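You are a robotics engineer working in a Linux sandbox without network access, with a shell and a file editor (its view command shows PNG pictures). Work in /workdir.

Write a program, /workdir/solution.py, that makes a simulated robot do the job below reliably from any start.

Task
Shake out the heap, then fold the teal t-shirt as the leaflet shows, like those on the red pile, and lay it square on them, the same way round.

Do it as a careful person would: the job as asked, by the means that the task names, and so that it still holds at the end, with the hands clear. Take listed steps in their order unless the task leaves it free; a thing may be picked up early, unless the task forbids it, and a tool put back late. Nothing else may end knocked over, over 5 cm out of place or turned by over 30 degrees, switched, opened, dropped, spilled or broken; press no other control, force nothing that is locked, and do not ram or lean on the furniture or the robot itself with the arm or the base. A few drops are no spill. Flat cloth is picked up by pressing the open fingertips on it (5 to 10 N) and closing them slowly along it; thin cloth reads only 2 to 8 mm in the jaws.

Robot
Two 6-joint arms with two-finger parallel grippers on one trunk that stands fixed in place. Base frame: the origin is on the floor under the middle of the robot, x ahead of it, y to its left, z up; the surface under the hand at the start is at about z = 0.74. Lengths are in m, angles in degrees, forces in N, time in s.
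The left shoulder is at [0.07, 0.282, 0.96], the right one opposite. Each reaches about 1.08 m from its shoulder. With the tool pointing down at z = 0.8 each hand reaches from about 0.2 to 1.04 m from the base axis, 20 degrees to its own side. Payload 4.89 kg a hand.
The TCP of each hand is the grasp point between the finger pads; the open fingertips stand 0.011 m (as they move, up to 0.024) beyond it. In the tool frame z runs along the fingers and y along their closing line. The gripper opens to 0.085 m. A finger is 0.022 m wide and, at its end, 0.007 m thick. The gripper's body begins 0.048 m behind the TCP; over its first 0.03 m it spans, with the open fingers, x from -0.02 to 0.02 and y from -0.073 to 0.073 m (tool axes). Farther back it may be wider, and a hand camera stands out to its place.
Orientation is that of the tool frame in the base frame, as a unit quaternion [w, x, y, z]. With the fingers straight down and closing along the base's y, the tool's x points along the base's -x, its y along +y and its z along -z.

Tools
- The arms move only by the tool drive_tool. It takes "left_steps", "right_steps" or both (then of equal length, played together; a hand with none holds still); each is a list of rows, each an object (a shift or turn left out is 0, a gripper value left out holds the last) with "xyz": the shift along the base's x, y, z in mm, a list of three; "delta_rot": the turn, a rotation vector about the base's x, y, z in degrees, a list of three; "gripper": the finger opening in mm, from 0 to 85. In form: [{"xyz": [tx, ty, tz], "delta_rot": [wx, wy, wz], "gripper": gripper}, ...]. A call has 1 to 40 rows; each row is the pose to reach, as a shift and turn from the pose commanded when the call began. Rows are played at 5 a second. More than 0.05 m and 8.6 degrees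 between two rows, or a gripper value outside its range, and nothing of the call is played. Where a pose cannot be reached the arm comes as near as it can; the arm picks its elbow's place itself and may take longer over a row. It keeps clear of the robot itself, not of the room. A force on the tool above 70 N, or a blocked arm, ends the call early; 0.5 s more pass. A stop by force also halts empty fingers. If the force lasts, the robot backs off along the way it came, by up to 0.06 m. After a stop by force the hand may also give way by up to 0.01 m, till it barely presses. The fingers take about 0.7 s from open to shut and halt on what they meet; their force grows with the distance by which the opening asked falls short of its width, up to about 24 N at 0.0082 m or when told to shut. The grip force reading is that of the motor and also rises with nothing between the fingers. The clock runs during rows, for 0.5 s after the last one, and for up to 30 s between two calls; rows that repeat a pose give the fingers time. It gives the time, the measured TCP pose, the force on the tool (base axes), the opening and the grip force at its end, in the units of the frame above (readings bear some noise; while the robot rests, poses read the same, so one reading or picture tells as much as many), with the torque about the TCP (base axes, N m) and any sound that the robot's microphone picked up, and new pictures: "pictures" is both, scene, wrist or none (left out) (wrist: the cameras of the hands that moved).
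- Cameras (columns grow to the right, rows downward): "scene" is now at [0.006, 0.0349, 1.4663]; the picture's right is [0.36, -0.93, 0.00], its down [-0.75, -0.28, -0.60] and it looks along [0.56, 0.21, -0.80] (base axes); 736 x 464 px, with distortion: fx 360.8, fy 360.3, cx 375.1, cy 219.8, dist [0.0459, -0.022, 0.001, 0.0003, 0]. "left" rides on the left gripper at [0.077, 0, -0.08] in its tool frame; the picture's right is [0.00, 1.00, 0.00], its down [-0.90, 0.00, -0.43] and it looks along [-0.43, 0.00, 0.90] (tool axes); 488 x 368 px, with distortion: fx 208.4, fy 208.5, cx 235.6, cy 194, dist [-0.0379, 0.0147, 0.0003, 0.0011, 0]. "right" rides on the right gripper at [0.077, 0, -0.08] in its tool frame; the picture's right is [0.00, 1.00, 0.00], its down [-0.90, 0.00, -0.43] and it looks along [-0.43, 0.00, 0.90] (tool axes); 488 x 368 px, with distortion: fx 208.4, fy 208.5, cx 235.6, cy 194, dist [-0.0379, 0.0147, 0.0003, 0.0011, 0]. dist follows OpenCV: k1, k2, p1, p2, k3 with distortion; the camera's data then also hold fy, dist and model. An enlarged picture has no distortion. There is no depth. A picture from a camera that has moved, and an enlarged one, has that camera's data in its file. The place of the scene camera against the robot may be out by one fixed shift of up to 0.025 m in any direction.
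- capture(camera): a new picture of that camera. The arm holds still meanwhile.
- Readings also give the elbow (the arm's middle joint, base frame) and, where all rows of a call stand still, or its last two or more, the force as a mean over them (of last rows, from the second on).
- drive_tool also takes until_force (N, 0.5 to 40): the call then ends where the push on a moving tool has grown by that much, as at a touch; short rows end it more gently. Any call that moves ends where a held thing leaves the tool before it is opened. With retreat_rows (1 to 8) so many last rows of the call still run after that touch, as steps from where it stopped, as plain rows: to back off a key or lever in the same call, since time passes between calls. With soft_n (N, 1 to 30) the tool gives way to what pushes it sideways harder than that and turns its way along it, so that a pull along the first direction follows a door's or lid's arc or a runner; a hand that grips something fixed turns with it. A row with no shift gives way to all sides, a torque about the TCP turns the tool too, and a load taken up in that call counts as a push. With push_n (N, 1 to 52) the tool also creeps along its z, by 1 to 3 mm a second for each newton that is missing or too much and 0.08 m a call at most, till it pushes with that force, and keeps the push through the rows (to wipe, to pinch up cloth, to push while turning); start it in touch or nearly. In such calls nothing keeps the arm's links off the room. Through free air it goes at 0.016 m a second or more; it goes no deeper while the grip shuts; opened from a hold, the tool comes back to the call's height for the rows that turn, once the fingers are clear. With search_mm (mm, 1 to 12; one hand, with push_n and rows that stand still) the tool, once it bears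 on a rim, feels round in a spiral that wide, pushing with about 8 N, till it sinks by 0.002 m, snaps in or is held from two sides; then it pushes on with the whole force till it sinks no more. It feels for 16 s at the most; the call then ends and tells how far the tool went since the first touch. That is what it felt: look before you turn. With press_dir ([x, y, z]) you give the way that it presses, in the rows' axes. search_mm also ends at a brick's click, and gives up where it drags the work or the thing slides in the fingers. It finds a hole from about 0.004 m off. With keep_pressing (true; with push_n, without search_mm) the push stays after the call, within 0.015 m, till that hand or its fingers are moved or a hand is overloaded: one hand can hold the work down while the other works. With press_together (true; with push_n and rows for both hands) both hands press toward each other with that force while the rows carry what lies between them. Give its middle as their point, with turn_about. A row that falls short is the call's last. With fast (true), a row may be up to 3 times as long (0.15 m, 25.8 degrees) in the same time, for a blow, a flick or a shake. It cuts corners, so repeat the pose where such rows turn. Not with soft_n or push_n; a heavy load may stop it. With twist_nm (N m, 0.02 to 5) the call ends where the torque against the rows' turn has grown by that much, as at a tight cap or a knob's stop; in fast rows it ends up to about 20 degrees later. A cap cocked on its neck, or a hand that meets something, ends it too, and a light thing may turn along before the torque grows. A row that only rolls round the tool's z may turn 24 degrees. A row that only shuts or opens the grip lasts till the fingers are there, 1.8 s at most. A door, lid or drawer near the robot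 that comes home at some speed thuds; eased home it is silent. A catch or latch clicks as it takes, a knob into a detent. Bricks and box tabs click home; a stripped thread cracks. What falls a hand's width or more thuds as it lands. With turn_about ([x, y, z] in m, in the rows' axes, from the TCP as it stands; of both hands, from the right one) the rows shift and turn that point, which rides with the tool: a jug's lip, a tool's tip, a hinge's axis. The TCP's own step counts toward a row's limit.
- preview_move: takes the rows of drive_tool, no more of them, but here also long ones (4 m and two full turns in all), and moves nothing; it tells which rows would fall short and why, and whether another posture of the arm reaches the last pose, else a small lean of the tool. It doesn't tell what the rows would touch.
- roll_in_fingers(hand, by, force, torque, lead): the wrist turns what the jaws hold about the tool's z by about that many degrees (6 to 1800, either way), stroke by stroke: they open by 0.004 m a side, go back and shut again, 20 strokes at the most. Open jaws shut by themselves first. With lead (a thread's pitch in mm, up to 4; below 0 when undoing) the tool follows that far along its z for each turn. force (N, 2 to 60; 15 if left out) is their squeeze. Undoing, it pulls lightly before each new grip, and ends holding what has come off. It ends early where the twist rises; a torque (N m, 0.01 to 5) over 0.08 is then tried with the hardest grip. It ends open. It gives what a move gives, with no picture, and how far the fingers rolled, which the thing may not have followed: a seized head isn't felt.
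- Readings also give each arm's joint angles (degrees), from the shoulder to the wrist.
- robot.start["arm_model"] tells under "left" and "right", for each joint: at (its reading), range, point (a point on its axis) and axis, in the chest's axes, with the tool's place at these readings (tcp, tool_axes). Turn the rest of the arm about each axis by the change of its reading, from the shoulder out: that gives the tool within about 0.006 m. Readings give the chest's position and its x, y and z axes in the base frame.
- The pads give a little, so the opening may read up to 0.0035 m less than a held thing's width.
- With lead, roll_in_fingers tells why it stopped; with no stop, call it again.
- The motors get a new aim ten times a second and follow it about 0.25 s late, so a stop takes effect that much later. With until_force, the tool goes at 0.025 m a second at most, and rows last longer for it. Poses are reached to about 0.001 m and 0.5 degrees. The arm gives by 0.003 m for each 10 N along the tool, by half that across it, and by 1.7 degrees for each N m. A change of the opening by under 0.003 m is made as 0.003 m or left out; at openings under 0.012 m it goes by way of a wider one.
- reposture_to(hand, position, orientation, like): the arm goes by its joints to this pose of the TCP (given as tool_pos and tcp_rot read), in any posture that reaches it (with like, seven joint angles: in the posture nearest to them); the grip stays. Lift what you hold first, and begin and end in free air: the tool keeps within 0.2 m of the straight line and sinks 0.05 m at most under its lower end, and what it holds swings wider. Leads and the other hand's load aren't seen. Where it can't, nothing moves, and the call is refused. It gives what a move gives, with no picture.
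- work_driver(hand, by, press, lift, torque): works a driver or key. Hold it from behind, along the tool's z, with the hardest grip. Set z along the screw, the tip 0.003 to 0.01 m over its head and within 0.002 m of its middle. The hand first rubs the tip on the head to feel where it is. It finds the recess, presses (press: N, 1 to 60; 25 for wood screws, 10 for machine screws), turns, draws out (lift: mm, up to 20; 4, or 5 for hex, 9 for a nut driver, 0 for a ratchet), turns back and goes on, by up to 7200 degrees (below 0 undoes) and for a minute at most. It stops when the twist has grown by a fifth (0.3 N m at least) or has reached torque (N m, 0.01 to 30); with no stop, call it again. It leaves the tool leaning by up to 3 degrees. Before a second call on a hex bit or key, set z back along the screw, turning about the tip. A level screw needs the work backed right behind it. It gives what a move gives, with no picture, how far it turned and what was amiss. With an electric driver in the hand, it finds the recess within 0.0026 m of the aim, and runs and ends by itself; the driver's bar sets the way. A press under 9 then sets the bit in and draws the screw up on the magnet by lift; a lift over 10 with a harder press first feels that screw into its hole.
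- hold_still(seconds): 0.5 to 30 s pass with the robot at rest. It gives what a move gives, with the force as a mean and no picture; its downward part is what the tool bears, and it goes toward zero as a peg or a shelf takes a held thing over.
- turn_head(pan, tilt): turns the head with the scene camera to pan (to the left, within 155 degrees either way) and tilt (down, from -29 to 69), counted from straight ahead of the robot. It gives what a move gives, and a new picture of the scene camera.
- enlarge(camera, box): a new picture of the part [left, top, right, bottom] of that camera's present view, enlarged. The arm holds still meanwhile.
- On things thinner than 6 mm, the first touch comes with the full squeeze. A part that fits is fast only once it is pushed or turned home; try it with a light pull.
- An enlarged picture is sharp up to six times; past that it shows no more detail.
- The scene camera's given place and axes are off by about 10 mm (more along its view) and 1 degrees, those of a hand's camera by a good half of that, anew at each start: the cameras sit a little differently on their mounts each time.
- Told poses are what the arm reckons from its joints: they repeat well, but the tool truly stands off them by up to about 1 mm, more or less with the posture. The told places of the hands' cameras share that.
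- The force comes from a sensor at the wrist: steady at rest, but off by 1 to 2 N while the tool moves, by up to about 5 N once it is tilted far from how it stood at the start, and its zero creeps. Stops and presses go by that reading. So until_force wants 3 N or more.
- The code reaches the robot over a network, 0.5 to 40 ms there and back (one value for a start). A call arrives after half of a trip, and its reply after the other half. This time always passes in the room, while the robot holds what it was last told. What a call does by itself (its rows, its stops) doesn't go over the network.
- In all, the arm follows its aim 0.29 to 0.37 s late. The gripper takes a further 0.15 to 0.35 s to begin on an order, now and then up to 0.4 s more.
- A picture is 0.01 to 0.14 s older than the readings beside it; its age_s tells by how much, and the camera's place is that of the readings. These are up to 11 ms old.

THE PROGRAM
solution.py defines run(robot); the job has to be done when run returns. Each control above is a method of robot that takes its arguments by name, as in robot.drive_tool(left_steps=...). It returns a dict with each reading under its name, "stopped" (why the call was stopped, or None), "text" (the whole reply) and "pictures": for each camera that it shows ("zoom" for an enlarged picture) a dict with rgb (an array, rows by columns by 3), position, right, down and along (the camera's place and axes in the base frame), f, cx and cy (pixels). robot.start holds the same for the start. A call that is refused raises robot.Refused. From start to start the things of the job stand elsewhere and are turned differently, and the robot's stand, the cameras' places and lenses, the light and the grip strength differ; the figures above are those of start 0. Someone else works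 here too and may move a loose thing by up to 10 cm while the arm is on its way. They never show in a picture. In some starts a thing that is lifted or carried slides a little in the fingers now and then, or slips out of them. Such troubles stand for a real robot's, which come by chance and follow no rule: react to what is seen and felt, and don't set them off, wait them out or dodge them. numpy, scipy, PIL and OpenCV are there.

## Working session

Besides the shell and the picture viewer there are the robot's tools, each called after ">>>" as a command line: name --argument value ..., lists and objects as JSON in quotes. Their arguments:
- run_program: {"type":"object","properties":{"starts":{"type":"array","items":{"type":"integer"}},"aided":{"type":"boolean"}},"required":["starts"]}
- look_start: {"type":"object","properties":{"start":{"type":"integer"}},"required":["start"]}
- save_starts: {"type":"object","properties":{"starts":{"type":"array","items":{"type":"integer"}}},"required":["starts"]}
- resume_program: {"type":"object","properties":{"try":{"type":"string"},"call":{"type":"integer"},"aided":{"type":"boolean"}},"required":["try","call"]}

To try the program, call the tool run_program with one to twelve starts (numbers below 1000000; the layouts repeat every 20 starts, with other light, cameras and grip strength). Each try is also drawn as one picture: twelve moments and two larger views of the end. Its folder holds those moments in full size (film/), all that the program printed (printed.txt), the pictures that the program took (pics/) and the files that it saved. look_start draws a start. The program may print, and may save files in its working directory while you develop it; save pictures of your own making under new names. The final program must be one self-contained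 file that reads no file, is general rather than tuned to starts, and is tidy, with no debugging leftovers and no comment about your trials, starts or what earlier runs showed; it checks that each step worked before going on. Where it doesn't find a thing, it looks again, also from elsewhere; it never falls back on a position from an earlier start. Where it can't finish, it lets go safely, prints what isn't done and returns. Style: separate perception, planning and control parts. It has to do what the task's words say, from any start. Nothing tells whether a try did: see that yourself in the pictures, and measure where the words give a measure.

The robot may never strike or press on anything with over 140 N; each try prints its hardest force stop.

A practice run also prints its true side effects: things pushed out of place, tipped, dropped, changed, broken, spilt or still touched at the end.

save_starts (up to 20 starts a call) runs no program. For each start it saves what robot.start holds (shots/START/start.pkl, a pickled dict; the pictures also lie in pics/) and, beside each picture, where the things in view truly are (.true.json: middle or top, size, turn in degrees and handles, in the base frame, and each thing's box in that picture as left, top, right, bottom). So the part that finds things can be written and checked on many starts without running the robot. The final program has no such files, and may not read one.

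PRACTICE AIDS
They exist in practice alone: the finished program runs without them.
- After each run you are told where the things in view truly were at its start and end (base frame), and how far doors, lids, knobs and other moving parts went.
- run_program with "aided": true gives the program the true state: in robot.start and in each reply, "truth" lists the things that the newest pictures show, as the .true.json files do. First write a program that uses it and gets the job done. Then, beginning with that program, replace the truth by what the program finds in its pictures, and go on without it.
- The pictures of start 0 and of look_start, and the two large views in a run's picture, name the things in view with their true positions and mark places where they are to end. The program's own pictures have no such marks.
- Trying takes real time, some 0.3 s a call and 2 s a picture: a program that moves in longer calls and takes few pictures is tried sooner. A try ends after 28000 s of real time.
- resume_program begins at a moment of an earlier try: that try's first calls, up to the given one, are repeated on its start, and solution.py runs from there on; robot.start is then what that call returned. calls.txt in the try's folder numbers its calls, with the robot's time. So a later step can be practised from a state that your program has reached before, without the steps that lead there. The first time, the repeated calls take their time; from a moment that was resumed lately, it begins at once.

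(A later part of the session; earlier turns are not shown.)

View /workdir/runs/023_start1009/film.png

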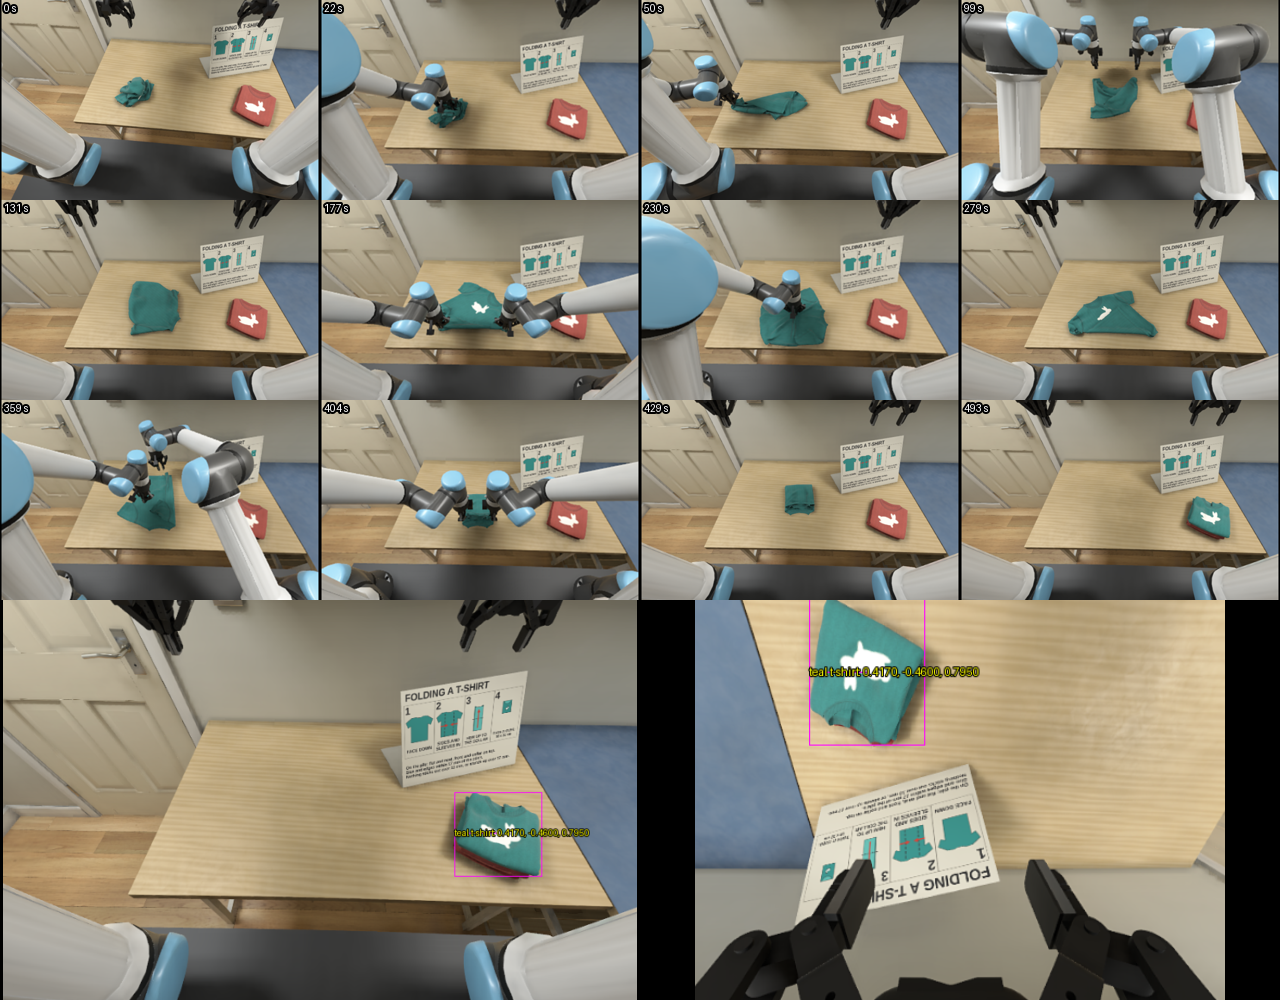

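```bash
cd /workdir && wc -l src/* && sed -n 1,560p solution.py
```

```text
  109 src/a_head.py
  105 src/b_camera.py
  400 src/c_perceive.py
  480 src/d_plan.py
  165 src/e_control.py
  446 src/f_job.py
 1705 total
"""Shake out a teal t-shirt, fold it as the leaflet shows and lay it on the red pile."""
import contextlib
import itertools
import math
from dataclasses import dataclass, replace
from functools import cached_property

import cv2
import numpy as np
from scipy import ndimage, optimize, spatial
from scipy.spatial.transform import Rotation

HANDS = ("left", "right")
TABLE_Z = 0.74
TIP = 0.024  # from the TCP to the ends of nearly shut fingers
UP = np.array([0.0, 0.0, 1.0])


class Trouble(Exception):
    """The job cannot go on; the text says why."""


class Spoiled(Trouble):
    """A step went wrong in a way that starting afresh can mend."""


# ---------------------------------------------------------------- geometry

def unit(v):
    v = np.asarray(v, float)
    return v / np.linalg.norm(v)


def azimuth(v):
    return math.degrees(math.atan2(v[1], v[0]))


def heading(angle):
    return np.array([math.cos(math.radians(angle)), math.sin(math.radians(angle))])


def left_of(v):
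    return np.array([-v[1], v[0]])


def wrap(angle, centre=0.0, period=360.0):
    return (angle - centre + period / 2) % period - period / 2 + centre


def at_height(xy, z):
    return np.array([xy[0], xy[1], z], float)


def middle_of(points):
    return (points.min(0) + points.max(0)) / 2


def outside(outline, xy):
    """How far a point lies outside an outline; below zero within it."""
    if len(outline) < 3:
        return math.inf
    return -cv2.pointPolygonTest(outline.astype(np.float32), (float(xy[0]), float(xy[1])), True)


def attitude(yaw=0.0, lean=0.0, toward=0.0):
    """Fingers down, turned by yaw, then the wrist leant by `lean` toward an azimuth."""
    tilt = Rotation.from_rotvec(math.radians(lean) * at_height(left_of(heading(toward)), 0))
    return tilt * Rotation.from_euler("z", yaw, degrees=True) * Rotation.from_quat([0, 1, 0, 0])


@dataclass(frozen=True)
class Frame:
    """A place and a heading on the table; u runs along the heading and v to its left."""
    origin: np.ndarray
    angle: float

    def turn(self, uv):
        u = heading(self.angle)
        return np.asarray(uv, float) @ np.array([u, left_of(u)])

    def turn_back(self, xy):
        u = heading(self.angle)
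        return np.asarray(xy, float) @ np.array([u, left_of(u)]).T

    def world(self, uv):
        return self.origin + self.turn(uv)

    def local(self, xy):
        return self.turn_back(np.asarray(xy, float)[..., :2] - self.origin)


def mean_frame(frames):
    return Frame(np.mean([f.origin for f in frames], 0), azimuth(sum(heading(f.angle) for f in frames)))


@dataclass(frozen=True)
class Pose:
    """Where the fingertips are and how the tool stands; `grip` is an opening in mm or None."""
    tip: np.ndarray
    rot: Rotation
    grip: float = None

    @property
    def tcp(self):
        return self.tip - self.rot.apply([0, 0, TIP])

    def moved(self, shift, grip=None):
        return Pose(self.tip + np.asarray(shift, float), self.rot, grip)


# ---------------------------------------------------------------- perception: cameras

class View:
    """One picture with its camera, set right by a mount error (shift and rotation vector)."""

    def __init__(self, picture, error=np.zeros(6)):
        self.picture = picture
        self.rgb = picture["rgb"]
        self.position = np.asarray(picture["position"], float) + error[:3]
        axes = np.array([picture[key] for key in ("right", "down", "along")], float)
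        self.axes = Rotation.from_rotvec(error[3:]).apply(axes)
        self.focal = np.array([picture["f"], picture.get("fy", picture["f"])], float)
        self.centre = np.array([picture["cx"], picture["cy"]], float)
        self.dist = np.asarray(picture.get("dist", np.zeros(5)), float)

    def project(self, points):
        d = (np.asarray(points, float) - self.position) @ self.axes.T
        depth = np.maximum(d[..., 2], 1e-3)
        x, y = np.clip(d[..., 0] / depth, -1.6, 1.6), np.clip(d[..., 1] / depth, -1.6, 1.6)
        k1, k2, p1, p2, k3 = self.dist
        r2 = x * x + y * y
        gain = 1 + r2 * (k1 + r2 * (k2 + r2 * k3))
        bent = np.stack([x * gain + 2 * p1 * x * y + p2 * (r2 + 2 * x * x),
                         y * gain + p1 * (r2 + 2 * y * y) + 2 * p2 * x * y], -1)
        return self.centre + self.focal * bent

    def rays(self, pixels):
        flat = ((np.asarray(pixels, float) - self.centre) / self.focal).reshape(-1, 1, 2)
        flat = cv2.undistortPoints(flat, np.eye(3), self.dist)[:, 0]
        return np.c_[flat, np.ones(len(flat))] @ self.axes

    def on_plane(self, pixels, z):
        rays = self.rays(pixels)
        return (self.position + rays * ((z - self.position[2]) / rays[:, 2:]))[:, :2]

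    def sample(self, image, grid, height):
        """What an image of this view holds at a grid of points at a height over the table."""
        pixels = self.project(np.dstack([grid, np.full(grid.shape[:2], TABLE_Z + height)])).astype(np.float32)
        return cv2.remap(image.astype(np.float32), pixels[..., 0], pixels[..., 1], cv2.INTER_LINEAR,
                         borderMode=cv2.BORDER_REPLICATE)

    def box_around(self, points):
        pixels = self.project(points)
        size = np.array(self.rgb.shape[1::-1]) - 1
        low = np.clip(pixels.min(0), 0, size - 24)
        high = np.clip(pixels.max(0), low + 24, size)
        return [int(v) for v in (*low, *high)]


def fingertip_corners(pose):
    """The corners of the end of two shut fingers."""
    return pose.tip + pose.rot.apply([[x, y, z] for x in (-0.011, 0.011)
                                      for y in (-0.0065, 0.0065) for z in (-0.008, 0)])


def tip_marks(pixels, along):
    """How far an outline reaches along a direction, and its middle across it."""
    across = pixels @ left_of(along)
    return np.array([(pixels @ along).max(), (across.min() + across.max()) / 2])


def find_fingertip(view, pose):
    """The direction of the shut black fingers in a picture and their tip's marks, or None."""
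    tip, back = view.project([pose.tip, pose.tip - pose.rot.apply([0, 0, 0.01])])
    along, per_cm = unit(tip - back), np.linalg.norm(tip - back)
    rgb = cv2.GaussianBlur(view.rgb, (0, 0), 1.0).astype(float)
    bright, chroma = rgb.max(2), np.ptp(rgb, axis=2)
    dark = (bright < 0.58 * np.percentile(bright, 70)) & (chroma < 0.32 * bright + 6)
    dark = ndimage.binary_opening(ndimage.binary_closing(dark, iterations=2), iterations=2)
    labels, count = ndimage.label(dark)
    if not count:
        return None
    pixels = np.argwhere(labels == 1 + np.argmax(np.bincount(labels.ravel())[1:]))[:, ::-1].astype(float)
    pixels = pixels[np.linalg.norm(pixels - tip, axis=1) < 7 * per_cm]
    if len(pixels) < per_cm ** 2:
        return None
    depth = (pixels @ along).max() - pixels @ along
    end = pixels[depth < np.ptp(view.project(fingertip_corners(pose)) @ along)]
    width = np.ptp(end @ left_of(along))
    expected = np.ptp(view.project(fingertip_corners(pose)) @ left_of(along))
    return (along, tip_marks(end, along)) if 0.7 < width / expected < 1.35 else None


def fit_mount_error(sightings):
    """The camera error that explains (picture, pose, direction, marks) of fingertips."""
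    def misses(error, chosen):
        out = []
        for picture, pose, along, marks in chosen:
            view = View(picture, error)
            per_mm = view.focal[0] * 0.001 / np.linalg.norm(pose.tip - view.position)
            out.append((tip_marks(view.project(fingertip_corners(pose)), along) - marks) / per_mm)
        return np.ravel(out)

    def solve(chosen):
        return optimize.least_squares(
            lambda error: np.r_[error[:3] / 0.02, error[3:] / math.radians(1.0), misses(error, chosen)],
            np.zeros(6), x_scale=0.01)

    best = solve(sightings)
    while len(sightings) > 3 and np.abs(misses(best.x, sightings)).max() > 1.5:
        subsets = [sightings[:k] + sightings[k + 1:] for k in range(len(sightings))]
        best, sightings = min(((solve(subset), subset) for subset in subsets), key=lambda found: found[0].cost)
    return best.x


# ---------------------------------------------------------------- perception: things on the table

# The t-shirt's pattern: u from the hem to the collar, v to the left.
HALF_PATTERN = {"hem": (0.0, 0.166), "armpit": (0.259, 0.166), "cuff": (0.247, 0.207),
                "tip": (0.335, 0.26), "shoulder": (0.41, 0.135), "neck": (0.448, 0.055),
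                "nape": (0.433, 0.025)}
FOLD_V = 0.089  # half the width of the folded shirt
PACKET_SIZE = (0.218, 0.183)  # the length and width of a folded shirt on the pile
FLAT_TOP, PACKET_TOP, PILE_HEIGHT = 0.003, 0.02, 0.042  # heights over the table
LEAFLET_DEPTH, LEAFLET_HEIGHT = 0.14, 0.265  # from its front foot to its ridge
# The wall behind the table and the shelf on it, with a margin: (before the table's far edge, height).
WALL_PROFILE = [(0.04, TABLE_Z), (0.04, 1.39), (0.23, 1.47), (0.23, 1.9)]


def pattern(folded=()):
    """The outline's corners by (name, side), with the sides in `folded` (+1 left, -1 right) turned in."""
    def half(side):
        points = dict(HALF_PATTERN)
        if side in folded:
            points = {"hem": (0.0, FOLD_V), "armpit": (0.259, FOLD_V), "shoulder": (0.43, FOLD_V),
                      "neck": points["neck"], "nape": points["nape"]}
        return [((name, side), np.array([u, side * v])) for name, (u, v) in points.items()]

    return dict(half(-1) + half(1)[::-1])


def resample(polygon, step=0.003):
    ring = np.vstack([polygon, polygon[:1]])
    run = np.r_[0, np.cumsum(np.linalg.norm(np.diff(ring, axis=0), axis=1))]
    at = np.arange(0, run[-1], step)
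    return np.c_[np.interp(at, run, ring[:, 0]), np.interp(at, run, ring[:, 1])]


def area_of(polygon):
    return cv2.contourArea(np.asarray(polygon, np.float32))


def smooth_rgb(view):
    return [channel.astype(float) for channel in cv2.split(cv2.GaussianBlur(view.rgb, (0, 0), 0.8))]


def teal_mask(view):
    r, g, b = smooth_rgb(view)
    bluish = (g > 1.12 * r + 3) & (b > 0.95 * r) & (b < 1.25 * g)
    if not bluish.any():
        return bluish
    return bluish & (b < 1.13 * np.percentile(b[bluish] / g[bluish], 40) * g + 2)


def red_mask(view):
    r, g, b = smooth_rgb(view)
    return (r > 1.6 * g + 4) & (b > 0.62 * g) & (r > 1.5 * b)


def blobs(view, mask, z, least_area):
    """The outlines of a mask's patches on the level plane z, largest first."""
    mask = ndimage.binary_opening(mask, iterations=1)
    contours = cv2.findContours(mask.astype(np.uint8), cv2.RETR_EXTERNAL, cv2.CHAIN_APPROX_NONE)[0]
    outlines = [view.on_plane(c[:, 0], z) for c in contours
                if len(c) > 20 and (view.rays(c[:, 0])[:, 2] < -0.15).all()]
    outlines = sorted((o for o in outlines if area_of(o) > least_area), key=area_of, reverse=True)
    return [resample(o) for o in outlines]


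def print_share(view):
    """The share of the largest teal patch in a picture that is white print."""
    labels, count = ndimage.label(ndimage.binary_opening(teal_mask(view)))
    if not count:
        return 0.0
    patch = ndimage.binary_fill_holes(labels == 1 + np.argmax(np.bincount(labels.ravel())[1:]))
    inside = ndimage.binary_erosion(patch, iterations=6)
    if not inside.any():
        return 0.0
    r, g, b = smooth_rgb(view)
    dimmest = np.minimum(np.minimum(r, g), b)
    white = inside & (dimmest > 1.8 * np.median(dimmest[inside]) + 12) & (dimmest > 0.62 * np.maximum(r, g))
    return white.sum() / inside.sum()


class TopView:
    """A picture redrawn on a grid over the plane of the table."""
    step = 0.004
    xs, ys = np.arange(0.08, 1.2, step), np.arange(-1.0, 0.9, step)

    def __init__(self, view):
        self.grid = np.stack(np.meshgrid(self.xs, self.ys, indexing="ij"), -1)
        top = view.sample(cv2.GaussianBlur(view.rgb, (0, 0), 0.7), self.grid, 0.0) + 4
        r, g, b = np.moveaxis(top, 2, 0)
        self.colour = np.dstack([np.log(top.mean(2)), 3 * np.log(r / b), 5 * np.log(r / g)])
        self.cloth = ndimage.binary_dilation((g > 1.05 * r) & (g > 0.9 * b) | (r > 1.6 * g), iterations=5)

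    def edge(self, axis, along, search):
        """The first long straight step in colour on a search along x (axis 0) or y (axis 1)."""
        values, others = (self.xs, self.ys) if axis == 0 else (self.ys, self.xs)
        change = np.linalg.norm(np.roll(self.colour, 2, axis) - np.roll(self.colour, -2, axis), axis=2)
        change = np.ma.masked_array(change, self.cloth).swapaxes(0, axis)
        profile = np.ma.median(change[:, slice(*np.searchsorted(others, along))], axis=1).filled(0)
        order = np.arange(*np.searchsorted(values, sorted(search)))[::1 if search[0] < search[1] else -1]
        first = np.argmax(profile[order] > 0.5 * min(profile[order].max(), 0.7))
        return values[order[first + np.argmax(profile[order[first:first + 3]])]]


@dataclass
class Table:
    near: float
    far: float
    left: float
    width: float = 1.2

    def margin(self, xy):
        """How far points lie inside the table's edges."""
        x, y = np.asarray(xy, float)[..., 0], np.asarray(xy, float)[..., 1]
        return np.min([x - self.near, self.far - x, self.left - y, y - self.left + self.width], axis=0)


def find_table(view):
    top = TopView(view)
    near = top.edge(0, (-0.3, 0.3), (0.5, 0.1))
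    far = top.edge(0, (0.0, 0.35), (near + 0.45, 1.18))
    return Table(near, far, top.edge(1, (near + 0.1, far - 0.05), (0.3, 0.88)))


def find_leaflet(view, table):
    """The outline of the part of the table that the pale leaflet covers or hides."""
    top = TopView(view)
    x, y = top.grid[..., 0], top.grid[..., 1]
    searched = (table.margin(top.grid) > 0.02) & (x > table.near + 0.2) & (y > -0.6)
    wood = np.median(top.colour[searched & ~top.cloth, 1])
    pale = searched & (top.colour[..., 1] < wood - 0.5) & (top.colour[..., 2] > -0.4)
    labels, count = ndimage.label(ndimage.binary_opening(pale, iterations=2))
    sizes = np.bincount(labels[x > table.near + 0.45], minlength=count + 1)[1:]
    if not count or sizes.max() * top.step ** 2 < 0.01:
        return np.zeros((0, 2))
    points = top.grid[labels == 1 + np.argmax(sizes)]
    return resample(points[spatial.ConvexHull(points).vertices], 0.01)


@dataclass
class Scene:
    """The table, and the outlines of what stands on it besides the shirt."""
    table: Table
    leaflet: np.ndarray
    pile: np.ndarray

    @cached_property
    def leaflet_face(self):
        """Points on the leaflet's front, which leans back from its foot."""
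        if len(self.leaflet) < 3:
            return np.array([[self.table.far + 1, 0, 0]])
        left, right = (self.leaflet[np.argmin(self.leaflet @ [1, slant])] for slant in (-0.5, 0.5))
        slope = at_height(LEAFLET_DEPTH * left_of(unit(right - left)), LEAFLET_HEIGHT)
        return np.array([at_height(foot, TABLE_Z) + share * slope
                         for foot in np.linspace(left, right, 22) for share in np.linspace(0, 1, 12)])

    @cached_property
    def obstacles(self):
        """Points on what stands higher than the pile: the leaflet, the wall and its shelf."""
        profile = np.vstack([np.linspace(a, b, 16) for a, b in zip(WALL_PROFILE, WALL_PROFILE[1:])])
        wall = [(self.table.far - before, y, z) for before, z in profile for y in np.arange(-0.9, 0.9, 0.04)]
        return np.vstack([self.leaflet_face, wall])

    def left_of_things(self, pile_gap, leaflet_gap):
        """The y from which on the table is free by these gaps."""
        return max(self.pile[:, 1].max() + pile_gap, self.leaflet[:, 1].max(initial=-1.0) + leaflet_gap)


def find_pile(view, table):
    found = [o for o in blobs(view, red_mask(view), TABLE_Z + 0.02, 0.001) if table.margin(o.mean(0)) > 0.02]
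    return found[0] if found else None


def find_shirt(view, scene, z):
    """The outline of the largest teal patch on the table that is not printed on the leaflet, or None."""
    found = [o for o in blobs(view, teal_mask(view), z, 0.004)
             if scene.table.margin(o.mean(0)) > -0.02 and outside(scene.leaflet, o.mean(0)) > 0]
    return found[0] if found else None


@dataclass
class Fit:
    """The pattern laid over an outline: as a whole (frame) and corner by corner."""
    outline: np.ndarray
    frame: Frame
    corners: dict
    misfit: float  # the gap between outline and rigid pattern that 97 % of the body stays under
    tucked: list   # the sides, not yet folded in, whose sleeve does not lie spread out

    def half_width(self, side):
        """How far the body's edge lies from the middle line, below the sleeve."""
        u, v = self.frame.local(self.outline).T
        return np.median(side * v[(u > 0.05) & (u < 0.2) & (side * v > 0)])

    def ends(self):
        """Where along the shirt the middle of its hem and the points of its collar lie."""
        u, v = self.frame.local(self.outline).T
        return np.median(u[(u < 0.1) & (np.abs(v) < 0.04)]), u.max()


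def rigid_fit(source, target):
    a, b = source - source.mean(0), target - target.mean(0)
    angle = math.degrees(math.atan2((a[:, 0] * b[:, 1] - a[:, 1] * b[:, 0]).sum(), (a * b).sum()))
    return Frame(target.mean(0) - Frame(np.zeros(2), angle).world(source.mean(0)), angle)


def fit_pattern(outline, folded, angles):
    """Fits the pattern with these sides folded to an outline, trying each of the given headings."""
    shape = pattern(folded)
    corners = np.array(list(shape.values()))
    model = resample(corners)
    model_tree, outline_tree = spatial.cKDTree(model), spatial.cKDTree(outline)
    best = None
    for angle in angles:
        frame = Frame(outline.mean(0) - Frame(np.zeros(2), angle).world(model.mean(0)), angle)
        for _ in range(25):
            gap_out, to_model = model_tree.query(frame.local(outline))
            gap_in, to_outline = outline_tree.query(frame.world(model))
            gaps = np.r_[gap_out, gap_in]
            close = gaps < max(0.004, 3 * np.median(gaps))
            frame = rigid_fit(np.vstack([model[to_model], model])[close],
                              np.vstack([outline, outline[to_outline]])[close])
        score = np.minimum(gaps, 0.03).mean()
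        if best is None or score < best[0]:
            best = (score, frame, gaps)
    _, frame, gaps = best
    u, v = np.vstack([frame.local(outline), model]).T
    sleeves = (u > 0.2) & (np.abs(v) > 0.14) & ~np.isin(np.sign(v), folded)
    bent = bend_to_outline(frame.world(corners), outline)
    tucked = [side for side in (1, -1) if gaps[sleeves & (side * v > 0)].max(initial=0) > 0.03]
    return Fit(outline, frame, dict(zip(shape, bent)), np.percentile(gaps[~sleeves], 97), tucked)


def bend_to_outline(rigid, outline):
    """Lets a polygon's corners give way until its sides lie on the outline."""
    count = len(rigid)
    following = (np.arange(count) + 1) % count
    sides = np.kron(np.eye(count)[following] - np.eye(count), np.eye(2))
    corners, rows = rigid, np.arange(len(outline))
    for reach in (0.03, 0.02, 0.012, 0.008, 0.008):
        edges = corners[following] - corners
        share = np.clip(((outline[:, None] - corners) * edges).sum(2) / (edges ** 2).sum(1), 0, 1)
        gaps = np.linalg.norm(corners + share[..., None] * edges - outline[:, None], axis=2)
        k = gaps.argmin(1)
        normals = edges[k][:, ::-1] * [1, -1] / np.linalg.norm(edges[k], axis=1)[:, None]
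        weight = (gaps[rows, k] < reach)[:, None]
        data = np.zeros((len(outline), count, 2))
        data[rows, k] = normals * (1 - share[rows, k])[:, None]
        data[rows, following[k]] = normals * share[rows, k][:, None]
        matrix = np.vstack([data.reshape(len(outline), -1) * weight, 0.3 * sides, 0.02 * np.eye(2 * count)])
        wanted = np.r_[(normals * outline * weight).sum(1), 0.3 * sides @ rigid.ravel(), 0.02 * rigid.ravel()]
        corners = np.linalg.lstsq(matrix, wanted, rcond=None)[0].reshape(-1, 2)
    return corners


def find_hem(outline):
    """The frame of a hem that lies free, with both side seams square to it, or None."""
    polygon = cv2.approxPolyDP(outline.astype(np.float32), 0.014, True)[:, 0].astype(float)
    for start, end in zip(polygon, np.roll(polygon, -1, axis=0)):
        if not 0.2 < np.linalg.norm(end - start) < 0.37:
            continue
        middle = (start + end) / 2
        inward = left_of(end - start) * np.sign(left_of(end - start) @ (outline.mean(0) - middle))
        frame = Frame(middle, azimuth(inward))
        u, v = frame.local(outline).T
        along = (np.abs(u) < 0.03) & (np.abs(v) < 0.1)
        slope, offset = np.polyfit(v[along], u[along], 1)
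        frame = Frame(frame.world([offset, 0]), frame.angle - math.degrees(math.atan(slope)))
        u, v = frame.local(outline).T
        seams = [v[(u > 0.045) & (u < 0.14) & (side * v > 0)] for side in (1, -1)]
        if u.min() < -0.025 or min(map(len, seams)) < 20 or max(map(np.std, seams)) > 0.008:
            continue
        left, right = map(np.median, seams)
        if abs(left - right - 2 * HALF_PATTERN["hem"][1]) < 0.035:
            return Frame(frame.world([0, (left + right) / 2]), frame.angle)
    return None


def is_stitched(view, outline):
    """For each point of an outline, whether a faint line runs just inside it, as a hem's stitches do."""
    edge = ndimage.gaussian_filter1d(outline, 3, axis=0, mode="wrap")
    along = np.roll(edge, -3, axis=0) - np.roll(edge, 3, axis=0)
    inward = along[:, ::-1] * [-1, 1] / np.linalg.norm(along, axis=1)[:, None]
    inward *= np.sign(cv2.contourArea(edge.astype(np.float32), True))
    points = edge[:, None] + np.arange(0.004, 0.025, 0.001)[:, None] * inward[:, None]
    green = view.sample(view.rgb[..., 1], points, FLAT_TOP) + 1
    green = ndimage.gaussian_filter(green, (2.5, 0.7), mode=("wrap", "nearest"))
    contrast = (np.minimum(green[:, :-8], green[:, 8:]) / green[:, 4:-4] - 1).max(1)
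    return (contrast > 0.022) & (contrast < 0.1)


def find_hem_corner(view, outline):
    """A large square corner with stitches along one side, as a frame that heads along those, or None."""
    stitched = is_stitched(view, outline)
    bulge = np.linalg.norm(2 * outline - np.roll(outline, 20, axis=0) - np.roll(outline, -20, axis=0), axis=1)
    best = (0.3, None)
    for k in np.flatnonzero(bulge == ndimage.maximum_filter1d(bulge, 41, mode="wrap")):
        arms = [(k + way * np.arange(8, 48)) % len(outline) for way in (-1, 1)]
        sides = np.array([outline[arm[-1]] - outline[arm[0]] for arm in arms])
        lengths = np.linalg.norm(sides, axis=1)
        square = abs(sides[0] @ sides[1]) < 0.5 * lengths.prod()
        if lengths.min() < 0.1 or not square or outside(outline, outline[k] + 0.2 * sides.sum(0)) > 0:
            continue
        seen = [stitched[arm[:28]].mean() for arm in arms]
        if np.ptp(seen) > best[0]:
            best = (np.ptp(seen), Frame(outline[k], azimuth(sides[np.argmax(seen)])))
    return best[1]


@dataclass
class Box:
    """A folded shirt's rectangle; its frame lies in the middle and heads for the collar."""
    frame: Frame
    length: float
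    width: float

    def beyond(self, points):
        """How far the farthest of some points lies outside the rectangle."""
        return (np.abs(self.frame.local(points)) - [self.length / 2, self.width / 2]).max()

    def corners(self):
        return self.frame.world(np.array([[1, 1], [1, -1], [-1, -1], [-1, 1]]) * [self.length / 2, self.width / 2])


def fit_box(outline, angle):
    """The rectangle whose sides lie on an outline's, with a heading near the given one."""
    def sides_at(trial):
        frame = Frame(outline.mean(0), trial)
        uv = frame.local(outline)
        off, half = uv - middle_of(uv), np.ptp(uv, axis=0) / 2
        middle = np.abs(off) < 0.7 * half
        groups = [uv[middle[:, 1] & (off[:, 0] < 0), 0], uv[middle[:, 0] & (off[:, 1] < 0), 1],
                  uv[middle[:, 0] & (off[:, 1] > 0), 1]]
        if min(len(g) for g in groups) < 3:
            return math.inf, frame, (*uv.min(0), *uv.max(0)[::-1])
        rough = sum(np.abs(g - np.median(g)).sum() for g in groups) / sum(len(g) for g in groups)
        return rough, frame, (*(np.median(g) for g in groups), np.percentile(uv[:, 0], 98))

    _, frame, (back, right, left, front) = min((sides_at(angle + d) for d in np.arange(-25, 25.1, 0.5)),
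                                               key=lambda found: found[0])
    middle = frame.world([(back + front) / 2, (right + left) / 2])
    return Box(Frame(middle, frame.angle), front - back, left - right)


def collar_heading(outline):
    """Of a folded shirt's four sides, the collar's is the one that is scalloped."""
    angle = cv2.minAreaRect(outline.astype(np.float32))[2]
```

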